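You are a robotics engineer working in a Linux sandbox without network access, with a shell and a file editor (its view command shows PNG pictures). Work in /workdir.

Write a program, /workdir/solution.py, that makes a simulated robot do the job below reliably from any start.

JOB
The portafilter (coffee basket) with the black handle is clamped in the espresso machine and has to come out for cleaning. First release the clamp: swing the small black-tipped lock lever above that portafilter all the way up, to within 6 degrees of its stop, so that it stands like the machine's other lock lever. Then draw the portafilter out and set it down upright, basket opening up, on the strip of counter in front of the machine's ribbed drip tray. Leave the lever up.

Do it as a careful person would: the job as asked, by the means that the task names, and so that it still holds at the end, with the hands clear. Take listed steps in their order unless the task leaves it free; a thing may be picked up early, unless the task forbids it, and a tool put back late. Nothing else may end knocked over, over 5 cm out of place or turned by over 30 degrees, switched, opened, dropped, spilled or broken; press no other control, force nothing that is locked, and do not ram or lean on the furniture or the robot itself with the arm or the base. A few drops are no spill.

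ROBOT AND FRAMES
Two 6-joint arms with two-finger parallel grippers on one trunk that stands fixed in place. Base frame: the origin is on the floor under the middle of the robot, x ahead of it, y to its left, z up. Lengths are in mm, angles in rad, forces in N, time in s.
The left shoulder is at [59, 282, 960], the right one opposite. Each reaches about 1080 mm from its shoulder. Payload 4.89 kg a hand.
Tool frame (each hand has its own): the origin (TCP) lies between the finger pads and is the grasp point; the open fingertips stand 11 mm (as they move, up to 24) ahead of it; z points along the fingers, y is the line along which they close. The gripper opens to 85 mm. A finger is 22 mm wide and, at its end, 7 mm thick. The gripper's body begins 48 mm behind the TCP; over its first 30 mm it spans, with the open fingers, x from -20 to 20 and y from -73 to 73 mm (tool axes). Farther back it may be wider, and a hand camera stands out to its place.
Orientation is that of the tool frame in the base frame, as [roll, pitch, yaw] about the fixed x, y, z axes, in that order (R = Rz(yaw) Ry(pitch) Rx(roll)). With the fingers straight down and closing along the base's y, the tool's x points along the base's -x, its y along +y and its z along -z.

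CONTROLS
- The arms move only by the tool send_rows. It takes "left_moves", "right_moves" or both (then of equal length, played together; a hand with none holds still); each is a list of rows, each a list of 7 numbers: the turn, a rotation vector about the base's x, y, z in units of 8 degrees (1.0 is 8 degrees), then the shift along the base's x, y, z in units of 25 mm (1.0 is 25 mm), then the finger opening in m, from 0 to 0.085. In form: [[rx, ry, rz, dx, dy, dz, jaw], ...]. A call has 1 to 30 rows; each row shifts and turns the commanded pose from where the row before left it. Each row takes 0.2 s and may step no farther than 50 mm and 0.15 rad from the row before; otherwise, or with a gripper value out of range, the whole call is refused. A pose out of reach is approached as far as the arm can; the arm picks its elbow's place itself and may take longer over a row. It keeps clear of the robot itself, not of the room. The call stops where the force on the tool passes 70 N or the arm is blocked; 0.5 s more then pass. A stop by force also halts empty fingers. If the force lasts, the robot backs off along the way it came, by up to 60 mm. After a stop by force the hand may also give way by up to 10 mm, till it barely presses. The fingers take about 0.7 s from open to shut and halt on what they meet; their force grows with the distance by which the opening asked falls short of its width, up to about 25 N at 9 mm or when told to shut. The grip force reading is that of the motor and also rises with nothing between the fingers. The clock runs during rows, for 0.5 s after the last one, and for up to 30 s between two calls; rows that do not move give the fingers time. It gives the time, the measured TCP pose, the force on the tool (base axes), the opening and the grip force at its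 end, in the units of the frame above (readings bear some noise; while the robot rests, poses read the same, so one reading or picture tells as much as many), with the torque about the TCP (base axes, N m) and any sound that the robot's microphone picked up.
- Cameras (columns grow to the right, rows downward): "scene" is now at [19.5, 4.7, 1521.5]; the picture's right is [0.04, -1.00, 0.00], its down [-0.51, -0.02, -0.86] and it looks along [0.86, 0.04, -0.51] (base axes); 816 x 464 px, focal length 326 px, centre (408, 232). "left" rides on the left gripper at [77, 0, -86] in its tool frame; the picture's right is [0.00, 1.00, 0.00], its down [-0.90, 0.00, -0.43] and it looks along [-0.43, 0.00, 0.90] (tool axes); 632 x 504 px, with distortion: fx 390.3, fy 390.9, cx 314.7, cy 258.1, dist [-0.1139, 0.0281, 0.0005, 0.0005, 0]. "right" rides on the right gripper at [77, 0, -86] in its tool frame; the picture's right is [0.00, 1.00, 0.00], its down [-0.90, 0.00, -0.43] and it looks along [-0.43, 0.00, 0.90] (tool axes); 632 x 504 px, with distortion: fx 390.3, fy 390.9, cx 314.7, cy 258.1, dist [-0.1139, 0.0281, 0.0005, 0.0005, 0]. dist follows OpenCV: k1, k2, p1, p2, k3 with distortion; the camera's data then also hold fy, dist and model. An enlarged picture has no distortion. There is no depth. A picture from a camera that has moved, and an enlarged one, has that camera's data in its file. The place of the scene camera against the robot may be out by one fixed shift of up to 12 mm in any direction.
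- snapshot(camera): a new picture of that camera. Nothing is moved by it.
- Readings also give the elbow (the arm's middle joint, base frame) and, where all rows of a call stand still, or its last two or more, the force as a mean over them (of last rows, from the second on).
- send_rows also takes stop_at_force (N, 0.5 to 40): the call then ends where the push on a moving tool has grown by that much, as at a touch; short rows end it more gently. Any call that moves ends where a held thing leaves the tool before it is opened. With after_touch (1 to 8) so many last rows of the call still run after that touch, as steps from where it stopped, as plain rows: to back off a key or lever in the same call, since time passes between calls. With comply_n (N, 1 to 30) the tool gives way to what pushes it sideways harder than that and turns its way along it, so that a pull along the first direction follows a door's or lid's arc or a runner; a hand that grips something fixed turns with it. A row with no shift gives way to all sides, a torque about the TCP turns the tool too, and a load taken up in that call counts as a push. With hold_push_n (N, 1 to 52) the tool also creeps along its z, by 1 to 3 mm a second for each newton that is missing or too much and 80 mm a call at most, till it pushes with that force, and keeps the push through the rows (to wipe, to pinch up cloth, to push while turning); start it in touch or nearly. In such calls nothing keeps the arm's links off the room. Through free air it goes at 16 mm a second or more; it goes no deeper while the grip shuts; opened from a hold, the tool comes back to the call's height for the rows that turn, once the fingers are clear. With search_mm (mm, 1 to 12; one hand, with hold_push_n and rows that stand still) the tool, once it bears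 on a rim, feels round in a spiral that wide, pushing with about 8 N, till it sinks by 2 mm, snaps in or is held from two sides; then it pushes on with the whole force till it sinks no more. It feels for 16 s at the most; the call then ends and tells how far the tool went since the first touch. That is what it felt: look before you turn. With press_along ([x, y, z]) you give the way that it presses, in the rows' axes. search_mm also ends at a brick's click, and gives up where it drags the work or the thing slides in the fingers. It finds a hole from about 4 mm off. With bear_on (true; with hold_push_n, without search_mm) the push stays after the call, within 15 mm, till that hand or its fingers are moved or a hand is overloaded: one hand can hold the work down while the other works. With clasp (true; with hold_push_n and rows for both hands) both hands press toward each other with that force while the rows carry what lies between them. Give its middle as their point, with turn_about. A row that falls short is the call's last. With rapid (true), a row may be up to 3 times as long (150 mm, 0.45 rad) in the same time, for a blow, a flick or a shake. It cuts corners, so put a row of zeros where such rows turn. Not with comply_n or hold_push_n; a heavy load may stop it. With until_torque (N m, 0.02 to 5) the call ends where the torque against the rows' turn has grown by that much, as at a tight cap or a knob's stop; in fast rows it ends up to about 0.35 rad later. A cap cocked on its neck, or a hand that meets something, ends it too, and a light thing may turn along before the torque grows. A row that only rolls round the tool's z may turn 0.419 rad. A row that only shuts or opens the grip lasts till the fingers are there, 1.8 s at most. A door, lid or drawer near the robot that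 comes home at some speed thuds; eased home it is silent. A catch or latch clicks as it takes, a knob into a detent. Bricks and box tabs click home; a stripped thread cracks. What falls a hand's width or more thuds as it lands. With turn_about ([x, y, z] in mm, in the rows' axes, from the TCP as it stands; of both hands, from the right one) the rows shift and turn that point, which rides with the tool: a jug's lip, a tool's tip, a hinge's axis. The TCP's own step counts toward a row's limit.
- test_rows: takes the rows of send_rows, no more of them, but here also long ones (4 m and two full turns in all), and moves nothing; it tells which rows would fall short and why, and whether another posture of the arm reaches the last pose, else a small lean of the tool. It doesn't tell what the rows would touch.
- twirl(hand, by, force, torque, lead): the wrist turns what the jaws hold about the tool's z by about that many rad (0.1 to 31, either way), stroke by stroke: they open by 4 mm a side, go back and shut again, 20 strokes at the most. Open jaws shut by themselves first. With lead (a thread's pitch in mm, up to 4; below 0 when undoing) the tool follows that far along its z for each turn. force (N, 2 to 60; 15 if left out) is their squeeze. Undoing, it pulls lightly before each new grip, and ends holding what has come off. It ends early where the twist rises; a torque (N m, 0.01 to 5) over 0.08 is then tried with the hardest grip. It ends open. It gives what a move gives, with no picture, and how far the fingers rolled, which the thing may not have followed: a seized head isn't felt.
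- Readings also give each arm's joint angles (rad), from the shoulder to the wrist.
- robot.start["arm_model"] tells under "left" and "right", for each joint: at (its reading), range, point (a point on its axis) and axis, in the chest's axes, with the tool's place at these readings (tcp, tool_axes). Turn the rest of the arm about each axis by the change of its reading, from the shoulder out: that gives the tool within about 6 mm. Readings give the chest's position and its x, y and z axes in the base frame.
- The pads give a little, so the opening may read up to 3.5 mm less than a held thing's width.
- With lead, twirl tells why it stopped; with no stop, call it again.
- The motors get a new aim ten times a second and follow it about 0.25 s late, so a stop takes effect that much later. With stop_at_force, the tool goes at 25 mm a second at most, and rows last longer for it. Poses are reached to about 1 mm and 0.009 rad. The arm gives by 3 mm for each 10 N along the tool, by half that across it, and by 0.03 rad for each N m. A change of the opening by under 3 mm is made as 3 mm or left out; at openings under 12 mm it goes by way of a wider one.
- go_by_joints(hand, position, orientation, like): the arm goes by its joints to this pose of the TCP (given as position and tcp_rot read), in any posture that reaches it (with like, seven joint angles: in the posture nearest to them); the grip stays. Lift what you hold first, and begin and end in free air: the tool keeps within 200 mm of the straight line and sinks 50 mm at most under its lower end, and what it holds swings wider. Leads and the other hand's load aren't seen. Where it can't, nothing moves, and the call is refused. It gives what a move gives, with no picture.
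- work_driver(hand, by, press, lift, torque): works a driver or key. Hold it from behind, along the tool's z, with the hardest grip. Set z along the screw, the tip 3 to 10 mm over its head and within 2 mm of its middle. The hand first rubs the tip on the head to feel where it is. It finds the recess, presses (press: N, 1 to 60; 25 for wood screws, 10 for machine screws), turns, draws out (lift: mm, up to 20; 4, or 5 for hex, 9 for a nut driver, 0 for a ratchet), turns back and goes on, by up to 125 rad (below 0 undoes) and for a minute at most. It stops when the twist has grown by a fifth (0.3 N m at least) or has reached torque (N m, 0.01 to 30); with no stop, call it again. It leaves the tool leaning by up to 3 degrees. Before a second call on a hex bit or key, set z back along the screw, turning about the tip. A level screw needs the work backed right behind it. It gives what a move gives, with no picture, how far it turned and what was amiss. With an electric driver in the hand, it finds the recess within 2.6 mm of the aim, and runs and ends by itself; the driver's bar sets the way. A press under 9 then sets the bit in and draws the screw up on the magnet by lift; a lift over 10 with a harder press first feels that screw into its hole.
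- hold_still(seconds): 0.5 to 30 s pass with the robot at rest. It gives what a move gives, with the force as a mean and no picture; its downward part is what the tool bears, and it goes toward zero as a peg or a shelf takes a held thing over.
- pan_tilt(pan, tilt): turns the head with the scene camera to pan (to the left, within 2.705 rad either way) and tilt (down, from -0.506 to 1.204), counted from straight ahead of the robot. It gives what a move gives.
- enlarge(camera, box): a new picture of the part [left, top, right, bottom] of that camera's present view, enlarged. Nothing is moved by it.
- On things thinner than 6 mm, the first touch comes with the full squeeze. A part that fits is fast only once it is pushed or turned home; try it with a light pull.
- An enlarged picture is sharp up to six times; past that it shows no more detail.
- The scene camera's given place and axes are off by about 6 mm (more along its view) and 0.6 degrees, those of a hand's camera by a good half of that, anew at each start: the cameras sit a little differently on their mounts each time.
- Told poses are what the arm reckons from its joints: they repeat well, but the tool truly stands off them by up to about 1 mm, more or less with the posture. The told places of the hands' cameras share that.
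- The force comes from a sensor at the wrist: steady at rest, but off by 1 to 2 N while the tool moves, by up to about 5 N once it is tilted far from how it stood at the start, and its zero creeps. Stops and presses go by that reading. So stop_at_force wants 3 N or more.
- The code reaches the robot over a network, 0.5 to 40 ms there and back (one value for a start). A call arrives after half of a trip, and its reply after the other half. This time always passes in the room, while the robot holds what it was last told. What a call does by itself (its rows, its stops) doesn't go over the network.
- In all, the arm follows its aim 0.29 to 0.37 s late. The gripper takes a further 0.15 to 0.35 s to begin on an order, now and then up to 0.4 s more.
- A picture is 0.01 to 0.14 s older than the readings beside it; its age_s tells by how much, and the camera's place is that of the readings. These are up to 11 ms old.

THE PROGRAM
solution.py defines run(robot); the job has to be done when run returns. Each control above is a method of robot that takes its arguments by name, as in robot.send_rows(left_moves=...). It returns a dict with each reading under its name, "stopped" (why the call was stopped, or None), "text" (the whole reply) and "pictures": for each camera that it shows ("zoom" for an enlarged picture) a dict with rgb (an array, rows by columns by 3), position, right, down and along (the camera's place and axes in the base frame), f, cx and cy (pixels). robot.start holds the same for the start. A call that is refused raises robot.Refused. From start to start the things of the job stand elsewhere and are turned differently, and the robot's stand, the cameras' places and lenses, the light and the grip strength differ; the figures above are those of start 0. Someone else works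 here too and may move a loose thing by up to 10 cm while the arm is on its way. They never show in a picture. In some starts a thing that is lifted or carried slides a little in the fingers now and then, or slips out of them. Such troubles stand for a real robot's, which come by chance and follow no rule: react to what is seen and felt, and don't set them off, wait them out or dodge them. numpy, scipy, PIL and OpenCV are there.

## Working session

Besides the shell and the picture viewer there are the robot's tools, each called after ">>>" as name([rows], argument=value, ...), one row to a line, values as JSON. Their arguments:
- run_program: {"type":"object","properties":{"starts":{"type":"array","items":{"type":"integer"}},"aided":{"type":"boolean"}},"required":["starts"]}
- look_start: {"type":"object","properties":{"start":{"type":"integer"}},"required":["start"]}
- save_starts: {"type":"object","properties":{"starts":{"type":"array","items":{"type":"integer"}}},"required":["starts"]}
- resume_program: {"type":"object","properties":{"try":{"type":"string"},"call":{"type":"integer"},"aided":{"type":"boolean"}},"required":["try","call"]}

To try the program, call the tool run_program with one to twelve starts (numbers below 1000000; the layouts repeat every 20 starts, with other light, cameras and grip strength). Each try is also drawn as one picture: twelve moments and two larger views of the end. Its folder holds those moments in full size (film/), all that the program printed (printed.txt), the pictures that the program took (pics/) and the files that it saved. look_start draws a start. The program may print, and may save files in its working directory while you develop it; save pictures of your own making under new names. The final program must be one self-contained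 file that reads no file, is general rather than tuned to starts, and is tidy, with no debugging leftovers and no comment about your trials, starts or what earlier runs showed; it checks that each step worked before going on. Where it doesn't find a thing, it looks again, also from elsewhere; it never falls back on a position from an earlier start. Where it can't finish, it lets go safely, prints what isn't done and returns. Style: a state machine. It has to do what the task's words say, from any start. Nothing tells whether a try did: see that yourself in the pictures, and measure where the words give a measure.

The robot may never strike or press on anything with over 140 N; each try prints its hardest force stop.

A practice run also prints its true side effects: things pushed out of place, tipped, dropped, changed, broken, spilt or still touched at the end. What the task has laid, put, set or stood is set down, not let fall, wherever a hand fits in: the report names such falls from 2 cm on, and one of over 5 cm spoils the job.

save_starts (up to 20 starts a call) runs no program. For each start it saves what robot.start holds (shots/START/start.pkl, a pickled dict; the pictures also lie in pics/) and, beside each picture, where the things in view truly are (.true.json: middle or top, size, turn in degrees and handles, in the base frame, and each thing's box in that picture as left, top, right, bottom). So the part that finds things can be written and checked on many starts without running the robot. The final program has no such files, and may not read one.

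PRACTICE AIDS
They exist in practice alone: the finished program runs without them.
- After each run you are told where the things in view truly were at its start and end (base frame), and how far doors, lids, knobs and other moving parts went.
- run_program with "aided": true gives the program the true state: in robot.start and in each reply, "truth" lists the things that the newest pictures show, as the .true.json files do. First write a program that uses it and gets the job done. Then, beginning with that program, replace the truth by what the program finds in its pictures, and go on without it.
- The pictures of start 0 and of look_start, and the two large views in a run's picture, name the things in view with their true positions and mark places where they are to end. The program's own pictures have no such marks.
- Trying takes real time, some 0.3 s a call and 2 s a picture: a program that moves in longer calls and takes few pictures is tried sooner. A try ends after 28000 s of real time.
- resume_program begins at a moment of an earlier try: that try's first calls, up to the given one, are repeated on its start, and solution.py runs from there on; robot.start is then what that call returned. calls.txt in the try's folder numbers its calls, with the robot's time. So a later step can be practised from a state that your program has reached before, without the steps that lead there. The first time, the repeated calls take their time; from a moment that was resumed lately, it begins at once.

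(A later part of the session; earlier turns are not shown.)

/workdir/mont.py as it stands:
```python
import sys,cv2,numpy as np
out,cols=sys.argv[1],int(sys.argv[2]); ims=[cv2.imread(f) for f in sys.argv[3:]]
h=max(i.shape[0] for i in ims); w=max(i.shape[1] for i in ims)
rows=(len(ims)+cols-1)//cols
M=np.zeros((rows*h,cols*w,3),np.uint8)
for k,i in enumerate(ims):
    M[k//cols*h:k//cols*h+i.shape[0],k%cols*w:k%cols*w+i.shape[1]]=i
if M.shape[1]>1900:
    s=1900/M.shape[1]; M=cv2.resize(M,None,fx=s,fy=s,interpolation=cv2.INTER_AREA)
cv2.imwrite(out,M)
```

View /workdir/v/a.png

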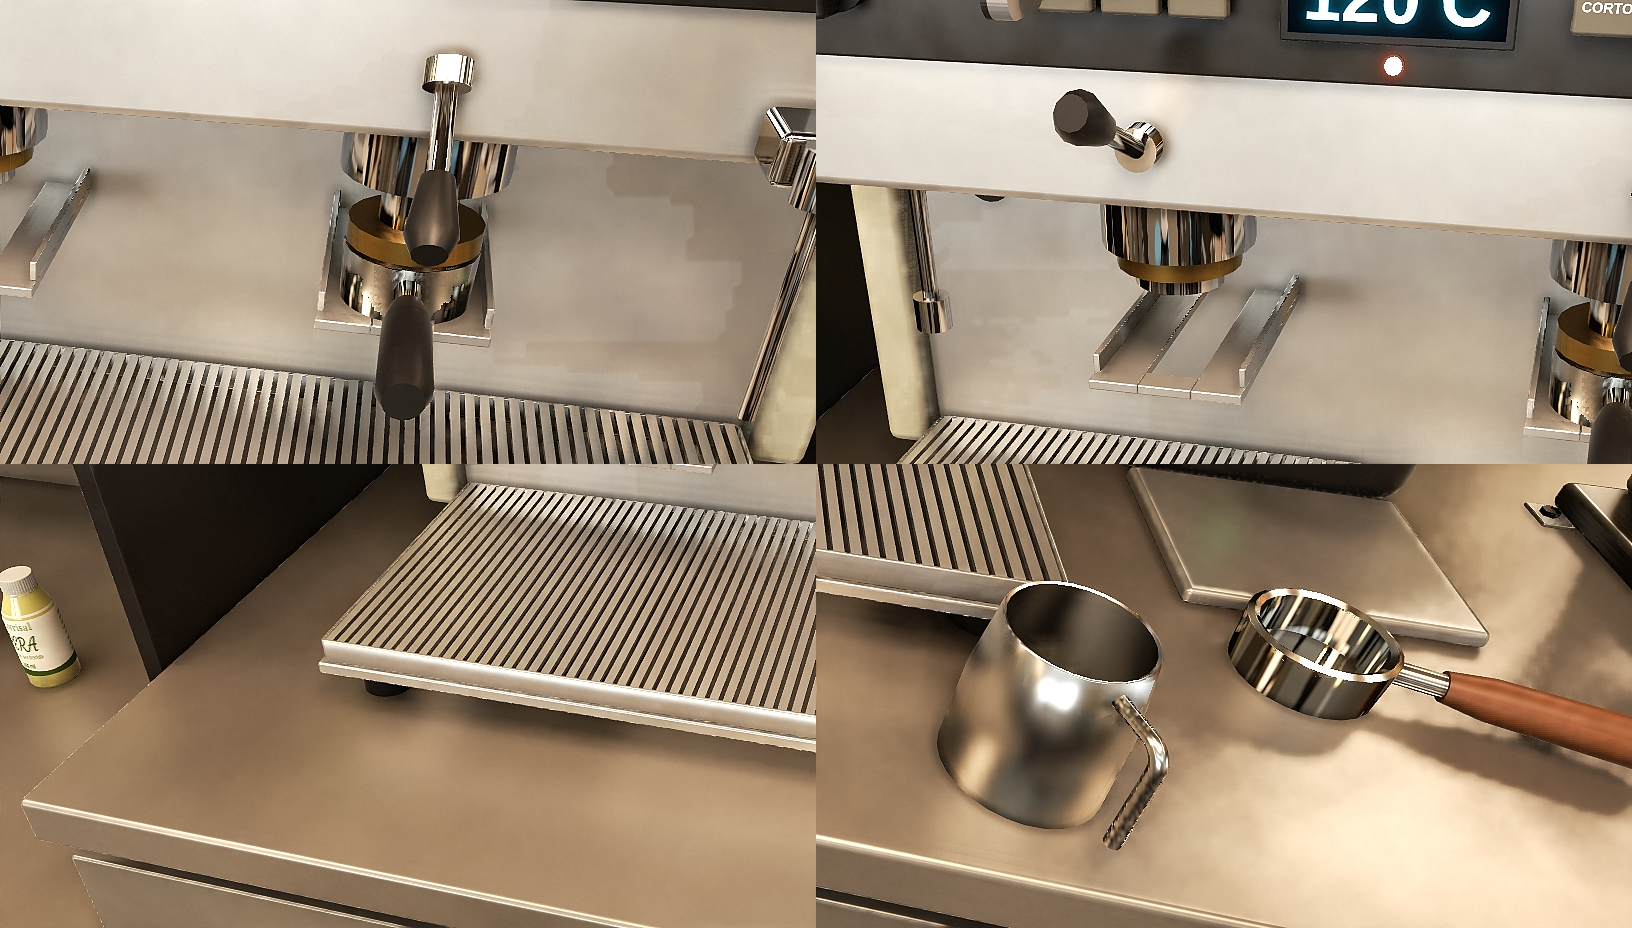

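View /workdir/runs/002_start4/film.png

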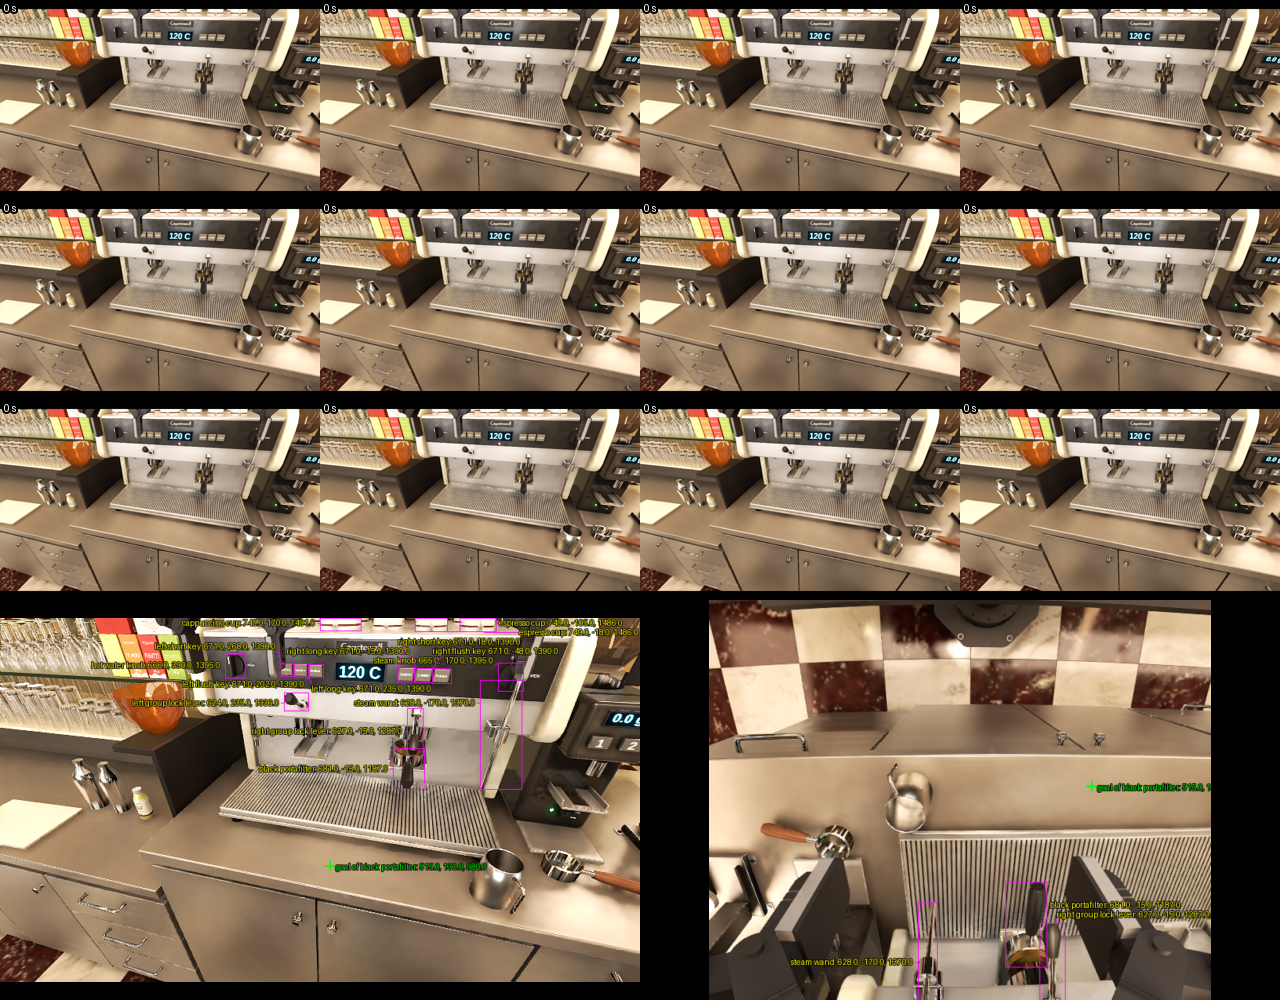

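```bash
cd /workdir; cat > kin.py <<'EOF'
import numpy as np, pickle
from scipy.spatial.transform import Rotation as Rot
def rotv(v): return Rot.from_rotvec(v).as_matrix()
class Chain:
    def __init__(s,m,chest=(0,0,960)):
        s.at=np.array(m['at']); s.range=np.array(m['range']); s.pt=np.array(m['point'])+chest; s.ax=np.array(m['axis'])
        s.tcp=np.array(m['tcp'])+chest; s.R0=np.array(m['tool_axes']).T
    def fk(s,q):
        R=np.eye(3); t=np.zeros(3); P=[];A=[]
        for i in range(7):
            p=R@s.pt[i]+t; a=R@s.ax[i]; P.append(p);A.append(a)
            D=rotv(a*(q[i]-s.at[i])); R=D@R; t=D@(t-p)+p
        return R@s.tcp+t,R@s.R0,np.array(P),np.array(A)
    def ik(s,p,R,q):
        q=np.array(q,float)
        for _ in range(60):
            p0,R0,P,A=s.fk(q)
            e=np.r_[(p-p0)/300,Rot.from_matrix(R@R0.T).as_rotvec()]
            if np.abs(e).max()<1e-4: return q
            J=np.c_[np.cross(A,p0-P)/300,A].T
            d=J.T@np.linalg.solve(J@J.T+1e-4*np.eye(6),e)
            q+=d*min(1,0.4/np.abs(d).max())
        return None
def tool(head,pitch,up=True):
    h,p=np.radians([head,pitch])
    z=np.array([np.cos(h)*np.cos(p),np.sin(h)*np.cos(p),-np.sin(p)])
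    y=np.array([-np.sin(h),np.cos(h),0])*(-1 if up else 1)
    return np.c_[np.cross(y,z),y,z]
EOF
python3 -c "
from kin import *
np.set_printoptions(precision=2,suppress=True,linewidth=200)
s=pickle.load(open('shots/4/start.pkl','rb'))
for h in ('left','right'):
    c=Chain(s['arm_model'][h]); print(h,c.at); print(c.pt,c.ax)
    sg=-1 if h=='left' else 1
    for name,seed in (('norm+',[0.5,-0.3,0,1.5,2.3,1.57,2.8]),('flip',[0.5,-0.3,0,1.5,-0.8,-1.57,0])):
        q=seed
        for p,R in (([450,-15,1300],tool(0,0)),([602,-15,1272],tool(0,0)),([640,-15,1190],tool(0,25)),([540,-15,1190],tool(0,25)),([520,50,1120],tool(sg*40,25)),([515,150,1000],tool(sg*80,25))):
            q=c.ik(np.array(p),R,q); P=c.fk(q)[2]
            print(name,p,q,P[3].round(),P[4].round(),P[5].round())
"

```

```text
left [ 0.29 -0.02  0.    0.66  0.64  1.57  0.29]
[[  60.   420.   960. ]
 [  20.4  287.8  960. ]
 [  20.4  287.8  960. ]
 [  50.4  415.6 1384.9]
 [ 274.3  348.6 1699.6]
 [ 237.9  226.9 1699.6]
 [ 333.6  198.2 1599.6]] [[ 0.    0.   -1.  ]
 [ 0.29  0.96  0.  ]
 [ 0.    0.    0.  ]
 [ 0.29  0.96  0.  ]
 [-0.29 -0.96  0.  ]
 [ 0.96 -0.29 -0.  ]
 [ 0.    0.    1.  ]]
norm+ [450, -15, 1300] [0.95 0.21 0.   1.82 3.61 2.52 3.14] [ 106.  344. 1376.] [ 311.   59. 1200.] [ 208.  -15. 1200.]
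norm+ [602, -15, 1272] [0.71 0.39 0.   1.66 3.62 2.28 3.14] [ 179.  308. 1352.] [ 443.   81. 1172.] [ 360.  -15. 1172.]
norm+ [640, -15, 1190] [0.64 0.33 0.   1.65 3.02 2.14 3.45] [ 167.  332. 1362.] [ 456.  117. 1206.] [ 380.   15. 1206.]
norm+ [540, -15, 1190] [0.76 0.19 0.   1.82 3.01 2.25 3.53] [ 114.  359. 1377.] [ 369.  114. 1208.] [ 281.   23. 1208.]
norm+ [520, 50, 1120] [0.3  0.   0.   2.27 3.37 1.21 2.96] [  58.  413. 1385.] [ 346.  326. 1133.] [ 309.  204. 1133.]
norm+ [515, 150, 1000] [-0.2   0.05  0.    2.31  2.31  0.44  1.52] [  83.  417. 1384.] [ 354.  471. 1107.] [ 379.  347. 1107.]
flip [450, -15, 1300] [ 0.95  0.11  0.    1.41 -0.05 -2.52 -0.  ] [  82.  377. 1382.] [ 311.   59. 1400.] [ 208.  -15. 1400.]
flip [602, -15, 1272] [ 0.71  0.28  0.    1.28 -0.01 -2.28 -0.  ] [ 146.  337. 1368.] [ 443.   81. 1372.] [ 360.  -15. 1372.]
flip [640, -15, 1190] [ 0.64  0.52  0.    0.93 -0.65 -2.14  0.3 ] [ 225.  289. 1329.] [ 537.   57. 1379.] [ 461.  -45. 1379.]
flip [540, -15, 1190] [ 0.76  0.37  0.    1.16 -0.62 -2.25  0.38] [ 165.  310. 1357.] [ 448.   39. 1376.] [ 360.  -53. 1376.]
flip [520, 50, 1120] [ 0.3   0.01  0.    1.74 -0.28 -1.21 -0.18] [  64.  412. 1385.] [ 432.  299. 1312.] [ 395.  178. 1312.]
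flip [515, 150, 1000] [-0.2   0.46  0.    1.77 -0.95 -0.44 -1.62] [ 248.  450. 1340.] [ 550.  510. 1098.] [ 575.  385. 1098.]
right [0.43 0.17 0.   0.45 0.61 1.57 0.43]
[[  60.  -420.   960. ]
 [   2.6 -294.5  960. ]
 [   2.6 -294.5  960. ]
 [ 121.  -384.4 1379.2]
 [ 326.6 -290.4 1699.4]
 [ 273.8 -174.9 1699.4]
 [ 364.6 -133.4 1599.2]] [[ 0.    0.    1.  ]
 [-0.42  0.91  0.  ]
 [ 0.    0.    0.  ]
 [-0.42  0.91  0.  ]
 [ 0.42 -0.91  0.  ]
 [-0.91 -0.42  0.  ]
 [-0.   -0.   -1.  ]]
norm+ [450, -15, 1300] [0.9  0.15 0.   1.9  3.62 2.48 3.14] [  93. -367. 1381.] [ 308.  -93. 1200.] [ 208.  -15. 1200.]
norm+ [602, -15, 1272] [0.66 0.34 0.   1.73 3.64 2.23 3.14] [ 168. -327. 1361.] [ 438. -115. 1172.] [ 360.  -15. 1172.]
norm+ [640, -15, 1190] [0.59 0.29 0.   1.71 3.06 2.1  3.42] [ 155. -347. 1368.] [ 451. -148. 1205.] [ 380.  -42. 1205.]
norm+ [540, -15, 1190] [0.72 0.14 0.   1.89 3.05 2.21 3.49] [ 100. -376. 1381.] [ 364. -145. 1207.] [ 281.  -50. 1207.]
norm+ [520, 50, 1120] [0.54 0.17 0.   2.08 3.38 1.42 3.07] [ 118. -377. 1379.] [ 380. -222. 1132.] [ 315. -113. 1132.]
norm+ [515, 150, 1000] [0.46 0.54 0.   1.91 3.35 0.75 2.62] [ 252. -318. 1325.] [ 477. -207. 1024.] [ 421.  -93. 1024.]
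flip [450, -15, 1300] [ 0.9   0.04  0.    1.49 -0.04 -2.48  0.  ] [  66. -401. 1385.] [ 308.  -93. 1400.] [ 208.  -15. 1400.]
flip [602, -15, 1272] [ 0.66  0.22  0.    1.35  0.01 -2.24  0.  ] [ 130. -357. 1375.] [ 438. -115. 1372.] [ 360.  -15. 1372.]
flip [640, -15, 1190] [ 0.59  0.45  0.    1.03 -0.61 -2.1   0.28] [ 209. -311. 1343.] [ 532.  -93. 1380.] [ 461.   12. 1380.]
flip [540, -15, 1190] [ 0.72  0.29  0.    1.25 -0.58 -2.21  0.35] [ 148. -334. 1367.] [ 444.  -76. 1377.] [ 360.   20. 1377.]
flip [520, 50, 1120] [ 0.54  0.18  0.    1.56 -0.27 -1.42 -0.07] [ 121. -376. 1378.] [ 453. -178. 1313.] [ 389.  -69. 1313.]
flip [515, 150, 1000] [ 0.46  0.56  0.    1.37 -0.31 -0.75 -0.52] [ 260. -314. 1320.] [ 589. -153. 1181.] [ 533.  -39. 1181.]
```

```bash
cd /workdir; cat > devlib.py <<'EOF'
import numpy as np, pickle, sys
from kin import *
np.set_printoptions(precision=2,suppress=True,linewidth=200)
class Dev:
    def __init__(s,robot):
        s.robot=robot; s.st=dict(robot.start); s.jaw={h:min(85,s.st[h+'_width']) for h in('left','right')}; s.n=0
        s.ch={h:Chain(robot.start['arm_model'][h]) for h in ('left','right')} if 'arm_model' in robot.start else None
    def upd(s,r,h=None,tag=''):
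        s.st.update(r)
        if h: print(tag,h,'t',r.get('clock'),'p',r[h+'_position'],'F',r[h+'_contact_force'],'M',r[h+'_moment'],'w',r[h+'_width'],'g',r[h+'_finger_force'],'stop',r['stopped'],{k:v for k,v in r.items() if not k.startswith(('left_','right_','chest','head','clock','text','truth','pictures','stopped'))},list(r['pictures']))
        return r
    def pose(s,h): return np.array(s.st[h+'_position']),Rot.from_euler('xyz',s.st[h+'_tcp_rot']).as_matrix()
    def rows(s,h,way,step=30,turn=0.12):
        p,R=s.pose(h); rows=[]
        for p1,R1 in way:
            p1=p if p1 is None else np.array(p1,float); R1=R if R1 is None else R1
            v=Rot.from_matrix(R1@R.T).as_rotvec(); d=p1-p
            n=max(1,int(np.ceil(max(np.linalg.norm(d)/step,np.linalg.norm(v)/turn))))
            rows+=[[*(v/n/np.radians(8)),*(d/n/25),s.jaw[h]/1000]]*n; p,R=p1,R1
        return [[float(x) for x in r] for r in rows]
    def path(s,h,way,step=30,turn=0.12,tag='',**kw):
        rows=s.rows(h,way,step,turn)
        for i in range(0,len(rows),30):
            r=s.upd(s.robot.send_rows(**{h+'_moves':rows[i:i+30]},**kw),h,tag)
            if r['stopped']: break
        return r
    def go(s,h,p=None,R=None,**kw): return s.path(h,[(p,R)],**kw)
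    def grip(s,h,w,n=1,**kw):
        s.jaw[h]=w
        return s.upd(s.robot.send_rows(**{h+'_moves':[[0]*6+[w/1000]]*n},**kw),h,'grip')
    def joints(s,h,p,R,like):
        r=s.upd(s.robot.go_by_joints(hand=h,position=[float(x) for x in p],orientation=[float(x) for x in Rot.from_matrix(R).as_euler('xyz')],like=[float(x) for x in like]),h,'joints')
        print('   q',r[h+'_joint angles']); return r
    def thing(s,name):
        return next((t for t in s.st.get('truth',[]) if t['name']==name),None)
    def snap(s,c):
        r=s.robot.snapshot(camera=c); s.st['truth']=r.get('truth',[]); return r['pictures'][c]
    def zoom(s,c,pic,P,half):
        u=project(pic,P); H,W=pic['rgb'].shape[:2]
        hw=half*pic['f']/((P-pic['position'])@pic['along']); hh=hw*H/W
        x=np.clip(u[0],hw,W-hw); y=np.clip(u[1],hh,H-hh)
        return s.robot.enlarge(camera=c,box=[int(x-hw),int(y-hh),int(x+hw),int(y+hh)])['pictures']['zoom']
def project(pic,P):
    d=np.asarray(P,float)-pic['position']
    z=d@pic['along']; x=d@pic['right']/z; y=d@pic['down']/z
    if 'dist' in pic:
        k1,k2,p1,p2,k3=pic['dist']; r2=x*x+y*y; k=1+k1*r2+k2*r2*r2+k3*r2**3
        x,y=x*k+2*p1*x*y+p2*(r2+2*x*x),y*k+p1*(r2+2*y*y)+2*p2*x*y
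    return np.stack([pic['cx']+pic['f']*x,pic['cy']+pic.get('fy',pic['f'])*y],-1)
EOF
cat > solution.py <<'EOF'
import sys; sys.path.insert(0,'/workdir')
from devlib import *
def run(robot):
    d=Dev(robot)
    piv=np.array(d.thing('right group lock lever')['pivot'])
    d.go('left',[300,400,1400])
    d.go('right',[300,-330,1330])
    print(d.st['right_joint angles'],d.st['left_joint angles'])
    d.upd(robot.pan_tilt(pan=0.0,tilt=0.5),'right','pan')
    c=d.ch['right']
    p=np.array([420,-100,1250.]); R=tool(10,10)
    q=c.ik(p,R,[0.5,-0.3,0,1.5,-0.8,-1.57,0]); print(q)
    try: d.joints('right',p,R,q)
    except robot.Refused as e: print('refused',e); return
    d.snap('scene'); d.snap('right')
    d.go('right',piv+[-200,0,-50],tool(0,0))
    d.snap('scene'); d.snap('right')
    d.go('left',[400,200,1300],tool(-90,30,False))
    d.snap('left')
EOF
```

```text
(no output)
```

>>> run_program(starts=[4], aided=true)

```text
start 4: the program ran to its end; ended at 17 s after 11 calls; force stops 0; side effects: none; picture: runs/003_start4/film.png
truly, at the start (base frame, mm): right group lock lever middle [627.0, -15.0, 1287.0], turned to 55.0 degrees (shut 0.0, open 55.0); black portafilter middle [681.0, -15.0, 1187.0], turned -90.0 degrees; coffee station edge top [515.0, 130.0, 980.0], turned -90.0 degrees; steam wand middle [628.0, -170.0, 1370.0], slid to 0.0 (shut 0.0, open 105.0); steam knob middle [665.0, -170.0, 1395.0], turned to 0.0 degrees (shut 0.0, open 90.0); left group lock lever middle [624.0, 235.0, 1336.0], turned to 0.0 degrees (shut 0.0, open 55.0); right flush key middle [671.0, -48.0, 1390.0], slid to -0.0 (shut 0.0, open 4.0); right long key middle [671.0, -15.0, 1390.0], slid to -0.0 (shut 0.0, open 4.0); left flush key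 middle [671.0, 202.0, 1390.0], slid to -0.0 (shut 0.0, open 4.0); left long key middle [671.0, 235.0, 1390.0], slid to -0.0 (shut 0.0, open 4.0); right short key middle [671.0, 18.0, 1390.0], slid to -0.0 (shut 0.0, open 4.0); left short key middle [671.0, 268.0, 1390.0], slid to -0.0 (shut 0.0, open 4.0); hot water knob middle [666.0, 390.0, 1395.0], turned to 0.0 degrees (shut 0.0, open 90.0); espresso cup middle [749.0, -105.0, 1486.0], turned 180.0 degrees; espresso cup middle [749.0, -18.0, 1486.0], turned 180.0 degrees; cappuccino cup middle [749.0, 170.0, 1491.0], turned 180.0 degrees
truly, at the end (base frame, mm): right group lock lever middle [627.0, -15.0, 1287.0], turned to 55.0 degrees (shut 0.0, open 55.0); black portafilter middle [681.0, -15.0, 1187.0], turned -90.0 degrees; coffee station edge top [515.0, 130.0, 980.0], turned -90.0 degrees; left group lock lever middle [624.0, 235.0, 1336.0], turned to 0.0 degrees (shut 0.0, open 55.0); right long key middle [671.0, -15.0, 1390.0], slid to -0.0 (shut 0.0, open 4.0); right short key middle [671.0, 18.0, 1390.0], slid to -0.0 (shut 0.0, open 4.0); right flush key middle [671.0, -48.0, 1390.0], slid to -0.0 (shut 0.0, open 4.0); steam wand middle [628.0, -170.0, 1370.0], slid to 0.0 (shut 0.0, open 105.0); right group piston middle [740.0, -15.0, 1207.0], slid to 27.7 (shut 0.0, open 28.0); steam knob middle [665.0, -170.0, 1395.0], turned to 0.0 degrees (shut 0.0, open 90.0); left flush key middle [671.0, 202.0, 1390.0], slid to -0.0 (shut 0.0, open 4.0); left long key middle [671.0, 235.0, 1390.0], slid to -0.0 (shut 0.0, open 4.0); left short key middle [671.0, 268.0, 1390.0], slid to -0.0 (shut 0.0, open 4.0); steel milk jug middle [509.0, -226.0, 1030.0], turned 20.0 degrees; hot water knob middle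 [666.0, 390.0, 1395.0], turned to 0.0 degrees (shut 0.0, open 90.0); left group piston middle [740.0, 235.0, 1234.0], slid to 0.0 (shut 0.0, open 28.0)
truly, parts that move: right group lock lever turns from 0 (shut) to 55 (open) degrees: 55 at the start, 55 to 55 on the way, 55 at the end; steam wand slides from 0 (shut) to 105 (open) mm: 0 at the start, 0 to 0 on the way, 0 at the end; steam knob turns from 0 (shut) to 90 (open) degrees: 0 at the start, 0 to 0 on the way, 0 at the end; left group lock lever turns from 0 (shut) to 55 (open) degrees: 0 at the start, 0 to 0 on the way, 0 at the end; right flush key slides from 0 (shut) to 4 (open) mm: -0 at the start, -0 to -0 on the way, -0 at the end; right long key slides from 0 (shut) to 4 (open) mm: -0 at the start, -0 to -0 on the way, -0 at the end; left flush key slides from 0 (shut) to 4 (open) mm: -0 at the start, -0 to -0 on the way, -0 at the end; left long key slides from 0 (shut) to 4 (open) mm: -0 at the start, -0 to -0 on the way, -0 at the end
 left t 2.3 p [299.5, 399.5, 1400.0] F [0.4, 0.5, -1.0] M [-0.08, 0.04, 0.01] w 85.1 g 0.0 stop None {"left joints allow a turn about the tool's z of": [2.443, -3.491]} []
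 right t 4.8 p [300.9, -329.3, 1329.7] F [0.2, 0.7, -0.1] M [-0.12, 0.05, 0.02] w 85.1 g 0.1 stop None {"right joints allow a turn about the tool's z of": [3.142, -2.793]} []
[-0.19, -0.475, 0.0, 1.407, 0.929, 1.569, -0.19] [-0.506, -0.396, 0.0, 1.134, 0.738, 1.571, -0.506]
pan right t 6.0 p [300.7, -329.5, 1330.2] F [0.3, 0.9, 0.1] M [-0.13, 0.04, 0.01] w 85.1 g 0.1 stop None {} []
[ 0.69 -0.23  0.    1.76 -0.24 -2.08  0.1 ]
joints right t 11.0 p [419.9, -100.0, 1250.0] F [-0.2, 0.8, 0.4] M [-0.06, 0.08, -0.16] w 85.1 g 0.0 stop None {} []
   q [0.693, -0.23, 0.0, 1.761, -0.241, -2.08, 0.101]
 right t 12.6 p [472.8, -15.3, 1265.0] F [-0.6, 0.6, 0.2] M [-0.04, 0.07, -0.15] w 85.1 g 0.1 stop None {"right joints allow a turn about the tool's z of": [2.967, -2.967]} []
 left t 16.5 p [400.6, 199.9, 1300.3] F [-0.3, 0.7, 1.4] M [0.06, -0.02, 0.05] w 85.1 g 0.1 stop None {"left joints allow a turn about the tool's z of": [0.698, -5.236]} []
```

```bash
cd /workdir; ls runs/003_start4/pics; python3 mont.py v/a.png 2 runs/003_start4/pics/00[1-5]_*.png runs/003_start4/film/06*
```

```text
000_left.json
000_left.png
000_right.json
000_right.png
000_scene.json
000_scene.png
006_scene.json
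006_scene.png
007_right.json
007_right.png
009_scene.json
009_scene.png
010_right.json
010_right.png
012_left.json
012_left.png[ WARN:0@0.008] global loadsave.cpp:275 findDecoder imread_('runs/003_start4/pics/00[1-5]_*.png'): can't open/read file: check file path/integrity
Traceback (most recent call last):
  File "/workdir/mont.py", line 3, in <module>
    h=max(i.shape[0] for i in ims); w=max(i.shape[1] for i in ims)
  File "/workdir/mont.py", line 3, in <genexpr>
    h=max(i.shape[0] for i in ims); w=max(i.shape[1] for i in ims)
          ^^^^^^^
AttributeError: 'NoneType' object has no attribute 'shape'
```

View /workdir/v/a.png

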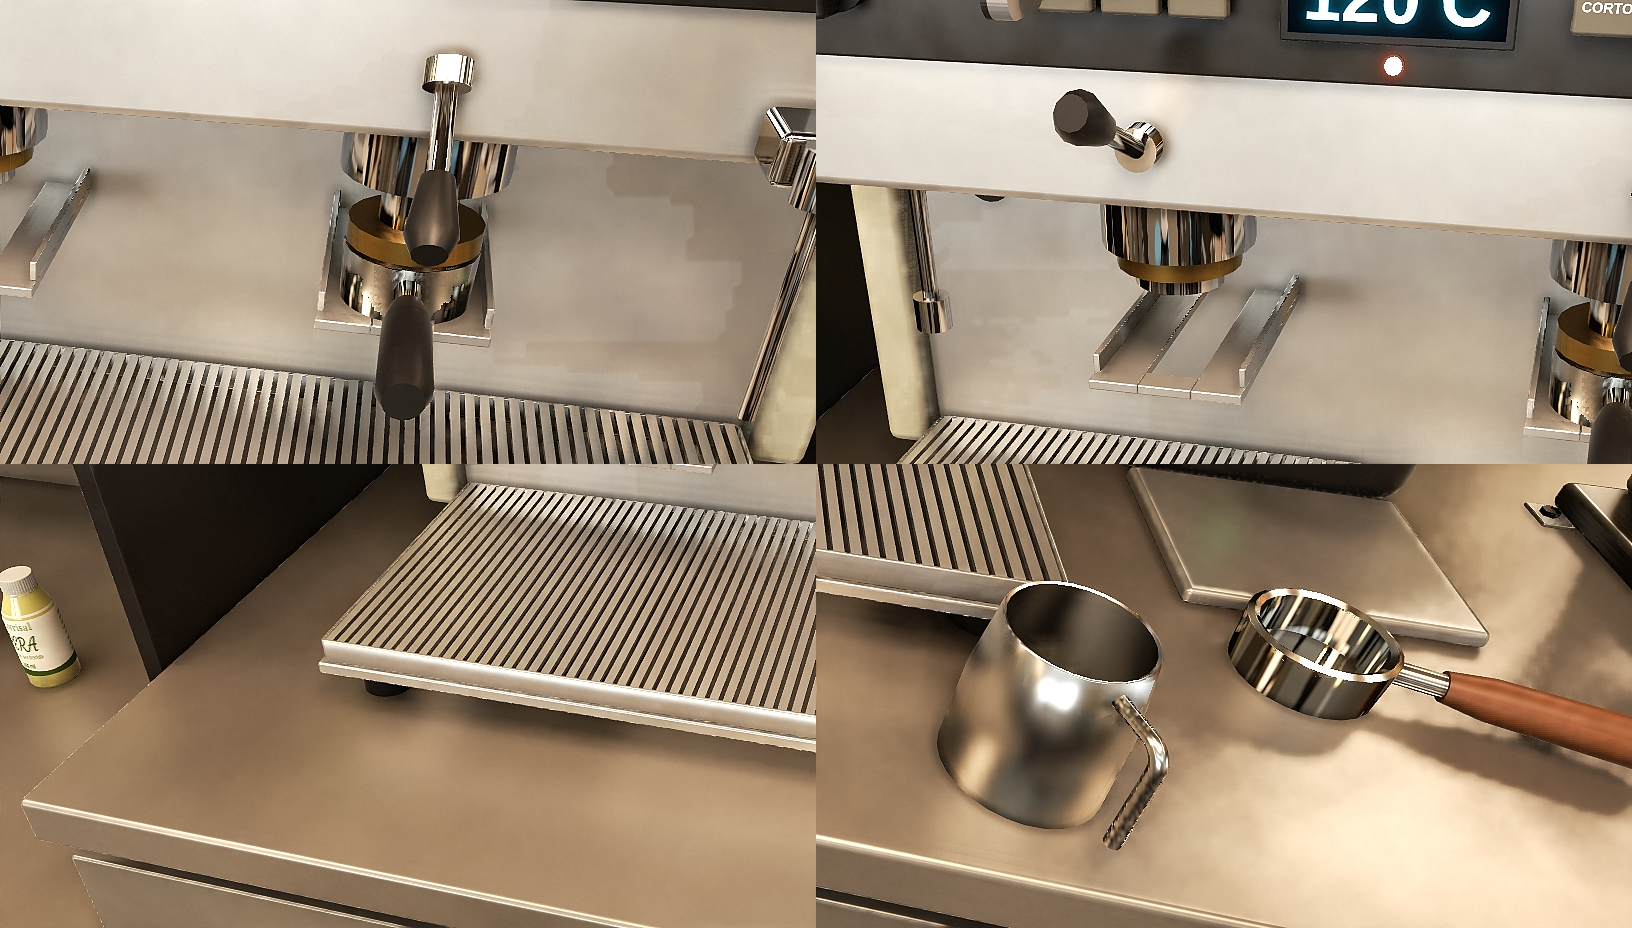

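```bash
cd /workdir; python3 mont.py v/a.png 2 $(ls runs/003_start4/pics/*.png | grep -v /000_) runs/003_start4/film/06*
```

```text
(no output)
```

View /workdir/v/a.png

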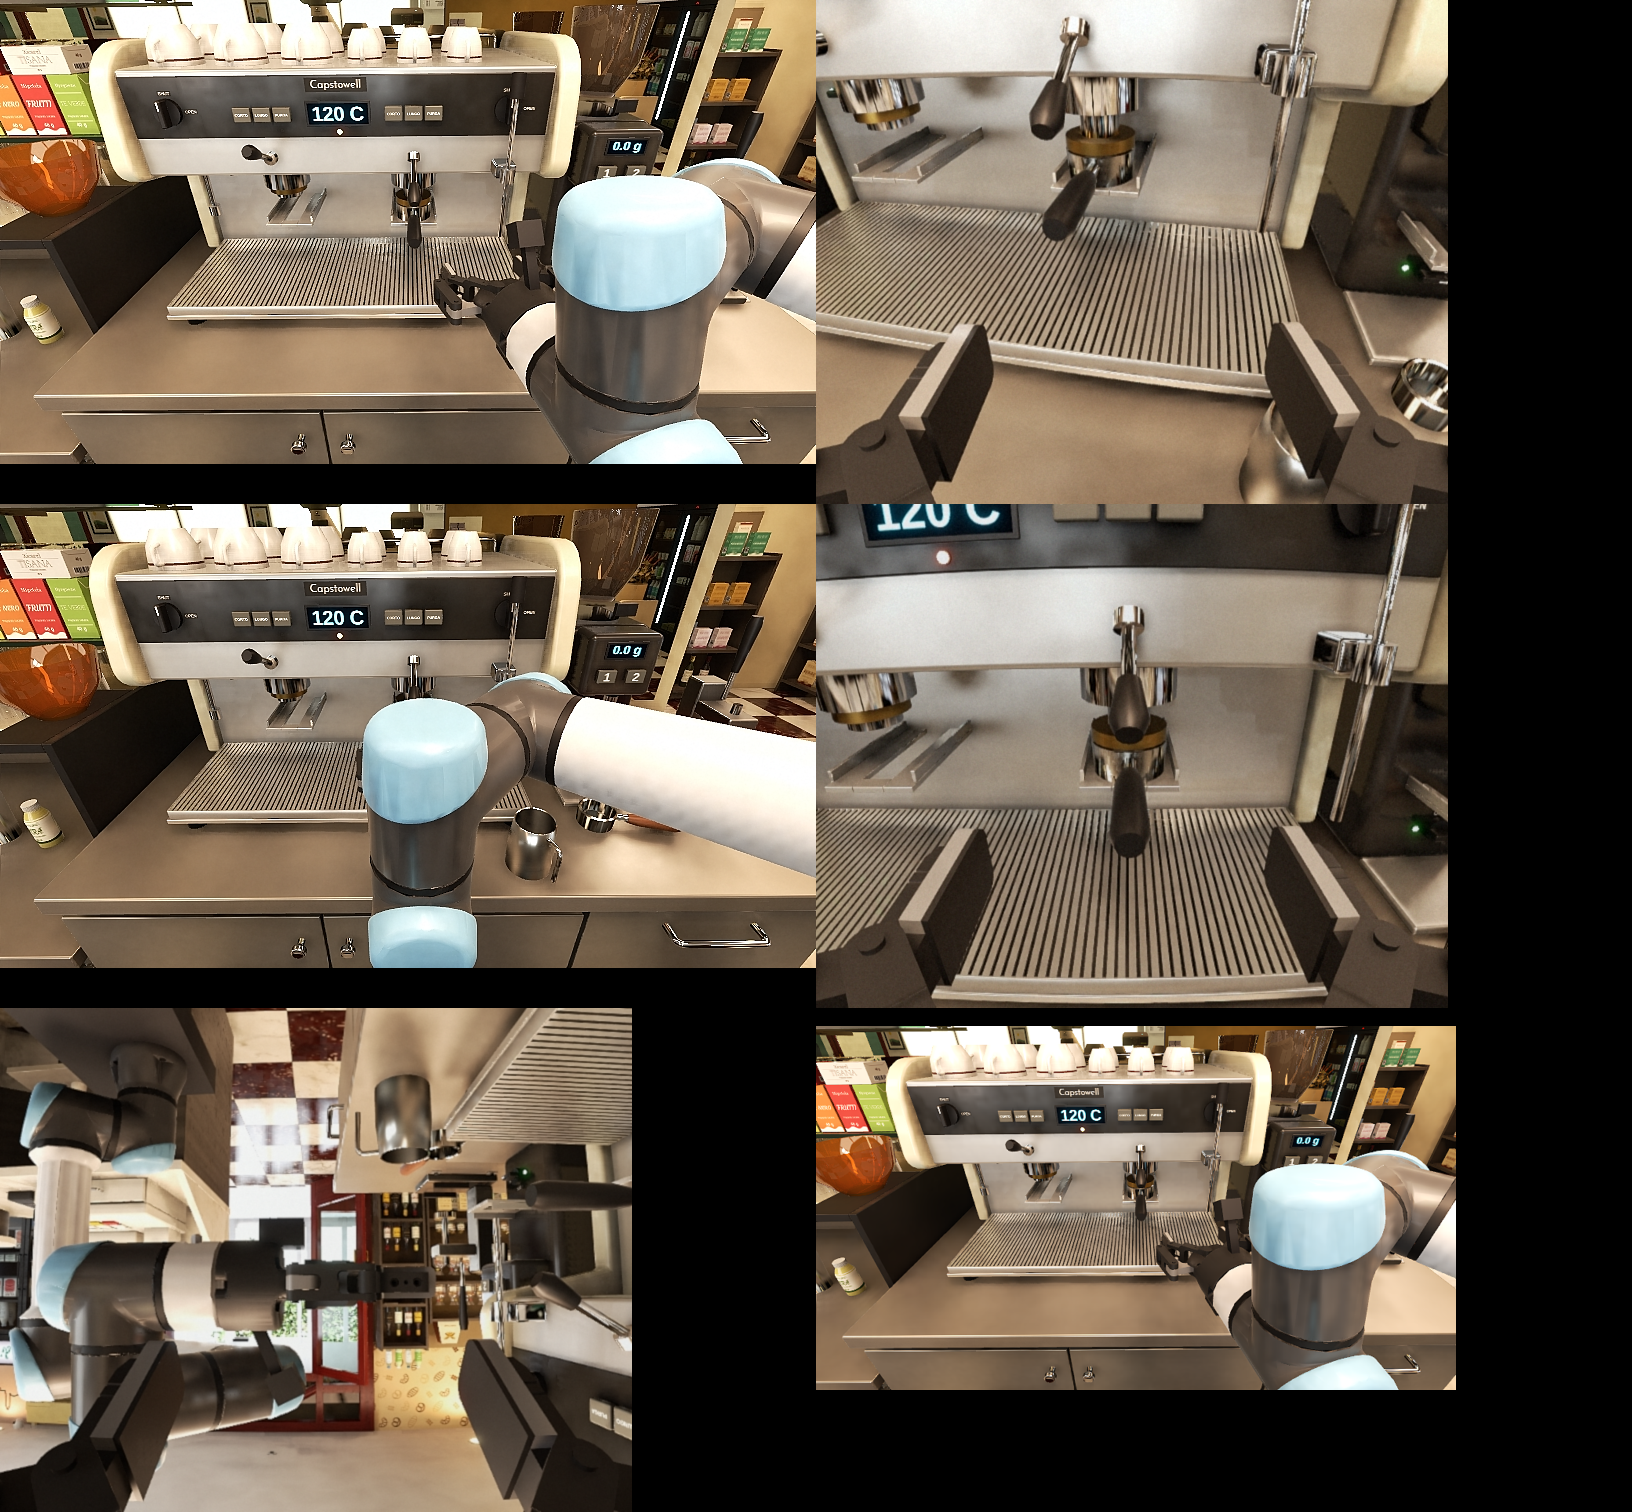

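```bash
cd /workdir; cat runs/003_start4/calls.txt; cat > solution.py <<'EOF'
import sys; sys.path.insert(0,'/workdir')
from devlib import *
def run(robot):
    d=Dev(robot)
    piv=np.array([673,-15,1315.])
    pic=d.snap('left')
    d.zoom('left',pic,np.array([390,-15,1280.]),120)
    d.grip('right',23)
    d.zoom('left',pic,np.array([390,-15,1280.]),120)
    d.snap('right')
    d.grip('right',85)
    d.go('right',[400,-250,1265])
    d.go('left',[500,170,1150],tool(-55,25,False))
    pic=d.snap('left')
    d.zoom('left',pic,np.array([681,-15,1200.]),110)
    d.go('left',[500,170,1240],tool(-55,25,False))
    pic=d.snap('left')
    d.zoom('left',pic,np.array([630,-15,1290.]),70)
    d.go('left',[300,400,1400],tool(0,90,False))
    pic=d.snap('scene')
    for P,h in (([673,130,1380],200),([673,235,1370],110),([673,-15,1370],110),([640,-20,1230],160),([580,400,1020],180),([580,-150,1020],180),([673,390,1370],170),([673,-150,1370],170)):
        d.zoom('scene',pic,np.array(P,float),h)
EOF
```

```text
1 2.3 s send_rows
2 4.8 s send_rows
3 6.0 s pan_tilt
4 11.0 s go_by_joints
5 11.0 s snapshot
6 11.1 s snapshot
7 12.6 s send_rows
8 12.6 s snapshot
9 12.6 s snapshot
10 16.5 s send_rows
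11 16.6 s snapshot
```

>>> resume_program(try="003_start4", call=11)

```text
start 4: the program ran to its end; ended at 30 s after 23 calls; force stops 0; side effects: none; picture: runs/004_start4/film.png
truly, at the start (base frame, mm): right group lock lever middle [627.0, -15.0, 1287.0], turned to 55.0 degrees (shut 0.0, open 55.0); black portafilter middle [681.0, -15.0, 1187.0], turned -90.0 degrees; coffee station edge top [515.0, 130.0, 980.0], turned -90.0 degrees; steam wand middle [628.0, -170.0, 1370.0], slid to 0.0 (shut 0.0, open 105.0); steam knob middle [665.0, -170.0, 1395.0], turned to 0.0 degrees (shut 0.0, open 90.0); left group lock lever middle [624.0, 235.0, 1336.0], turned to 0.0 degrees (shut 0.0, open 55.0); right flush key middle [671.0, -48.0, 1390.0], slid to -0.0 (shut 0.0, open 4.0); right long key middle [671.0, -15.0, 1390.0], slid to -0.0 (shut 0.0, open 4.0); left flush key middle [671.0, 202.0, 1390.0], slid to -0.0 (shut 0.0, open 4.0); left long key middle [671.0, 235.0, 1390.0], slid to -0.0 (shut 0.0, open 4.0); right short key middle [671.0, 18.0, 1390.0], slid to -0.0 (shut 0.0, open 4.0); left short key middle [671.0, 268.0, 1390.0], slid to -0.0 (shut 0.0, open 4.0); hot water knob middle [666.0, 390.0, 1395.0], turned to 0.0 degrees (shut 0.0, open 90.0); espresso cup middle [749.0, -105.0, 1486.0], turned 180.0 degrees; espresso cup middle [749.0, -18.0, 1486.0], turned 180.0 degrees; cappuccino cup middle [749.0, 170.0, 1491.0], turned 180.0 degrees
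truly, at the end (base frame, mm): right group lock lever middle [627.0, -15.0, 1287.0], turned to 55.0 degrees (shut 0.0, open 55.0); black portafilter middle [681.0, -15.0, 1187.0], turned -90.0 degrees; coffee station edge top [515.0, 130.0, 980.0], turned -90.0 degrees; steam wand middle [628.0, -170.0, 1370.0], slid to 0.0 (shut 0.0, open 105.0); steel milk jug middle [509.0, -226.0, 1030.0], turned 20.0 degrees; steam knob middle [665.0, -170.0, 1395.0], turned to 0.0 degrees (shut 0.0, open 90.0); right flush key middle [671.0, -48.0, 1390.0], slid to -0.0 (shut 0.0, open 4.0); grinder single dose key middle [735.0, -392.0, 1260.0], slid to -0.0 (shut 0.0, open 4.0); hot water knob middle [666.0, 390.0, 1395.0], turned to 0.0 degrees (shut 0.0, open 90.0); left group lock lever middle [624.0, 235.0, 1336.0], turned to 0.0 degrees (shut 0.0, open 55.0); right long key middle [671.0, -15.0, 1390.0], slid to -0.0 (shut 0.0, open 4.0); wooden portafilter middle [620.0, -446.0, 997.0], turned -15.0 degrees; grinder double dose key middle [735.0, -448.0, 1260.0], slid to -0.0 (shut 0.0, open 4.0); left short key middle [671.0, 268.0, 1390.0], slid to -0.0 (shut 0.0, open 4.0); right short key middle [671.0, 18.0, 1390.0], slid to -0.0 (shut 0.0, open 4.0); left long key middle [671.0, 235.0, 1390.0], slid to -0.0 (shut 0.0, open 4.0)
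truly, parts that move: right group lock lever turns from 0 (shut) to 55 (open) degrees: 55 at the start, 55 to 55 on the way, 55 at the end; steam wand slides from 0 (shut) to 105 (open) mm: 0 at the start, 0 to 0 on the way, 0 at the end; steam knob turns from 0 (shut) to 90 (open) degrees: 0 at the start, 0 to 0 on the way, 0 at the end; left group lock lever turns from 0 (shut) to 55 (open) degrees: 0 at the start, 0 to 0 on the way, 0 at the end; right flush key slides from 0 (shut) to 4 (open) mm: -0 at the start, -0 to -0 on the way, -0 at the end; right long key slides from 0 (shut) to 4 (open) mm: -0 at the start, -0 to -0 on the way, -0 at the end; left flush key slides from 0 (shut) to 4 (open) mm: -0 at the start, -0 to -0 on the way, -0 at the end; left long key slides from 0 (shut) to 4 (open) mm: -0 at the start, -0 to -0 on the way, -0 at the end
grip right t 18.2 p [472.8, -15.5, 1264.9] F [0.3, 0.4, 0.8] M [-0.04, 0.16, -0.12] w 22.7 g 0.0 stop None {"right joints allow a turn about the tool's z of": [2.967, -2.967]} []
grip right t 19.9 p [472.7, -15.5, 1264.9] F [0.3, 0.5, 0.9] M [-0.04, 0.17, -0.14] w 85.1 g 0.1 stop None {"right joints allow a turn about the tool's z of": [2.967, -2.967]} []
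 right t 22.4 p [400.3, -250.0, 1265.1] F [0.4, 1.5, 0.2] M [-0.03, 0.09, -0.28] w 85.1 g 0.1 stop None {"right joints allow a turn about the tool's z of": [2.967, -2.967]} []
 left t 24.5 p [499.9, 169.7, 1150.7] F [-1.2, 1.8, 1.9] M [0.04, 0.08, -0.01] w 85.1 g 0.1 stop None {"left joints allow a turn about the tool's z of": [2.269, -3.84]} []
 left t 25.9 p [500.3, 169.9, 1239.8] F [-1.1, 1.3, 1.2] M [0.0, 0.04, 0.0] w 85.1 g 0.1 stop None {"left joints allow a turn about the tool's z of": [2.269, -3.84]} []
 left t 29.3 p [299.1, 399.4, 1400.2] F [0.2, 0.3, -0.6] M [-0.02, 0.01, -0.01] w 85.1 g 0.0 stop None {"left joints allow a turn about the tool's z of": [2.443, -3.491]} []
```

```bash
cd /workdir; ls runs/004_start4/pics/*.png; L=$(ls runs/004_start4/pics/*.png | grep -v /000_); python3 mont.py v/a.png 3 $(echo "$L" | tail -17 | head -8);  python3 mont.py v/b.png 2 $(echo "$L" | tail -8)
```

```text
runs/004_start4/pics/015_left.png
runs/004_start4/pics/016_left.png
runs/004_start4/pics/017_zoom.png
runs/004_start4/pics/019_zoom.png
runs/004_start4/pics/020_right.png
runs/004_start4/pics/025_left.png
runs/004_start4/pics/026_zoom.png
runs/004_start4/pics/028_left.png
runs/004_start4/pics/029_zoom.png
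runs/004_start4/pics/032_scene.png
runs/004_start4/pics/033_zoom.png
runs/004_start4/pics/034_zoom.png
runs/004_start4/pics/035_zoom.png
runs/004_start4/pics/036_zoom.png
runs/004_start4/pics/037_zoom.png
runs/004_start4/pics/038_zoom.png
runs/004_start4/pics/039_zoom.png
runs/004_start4/pics/040_zoom.png
```

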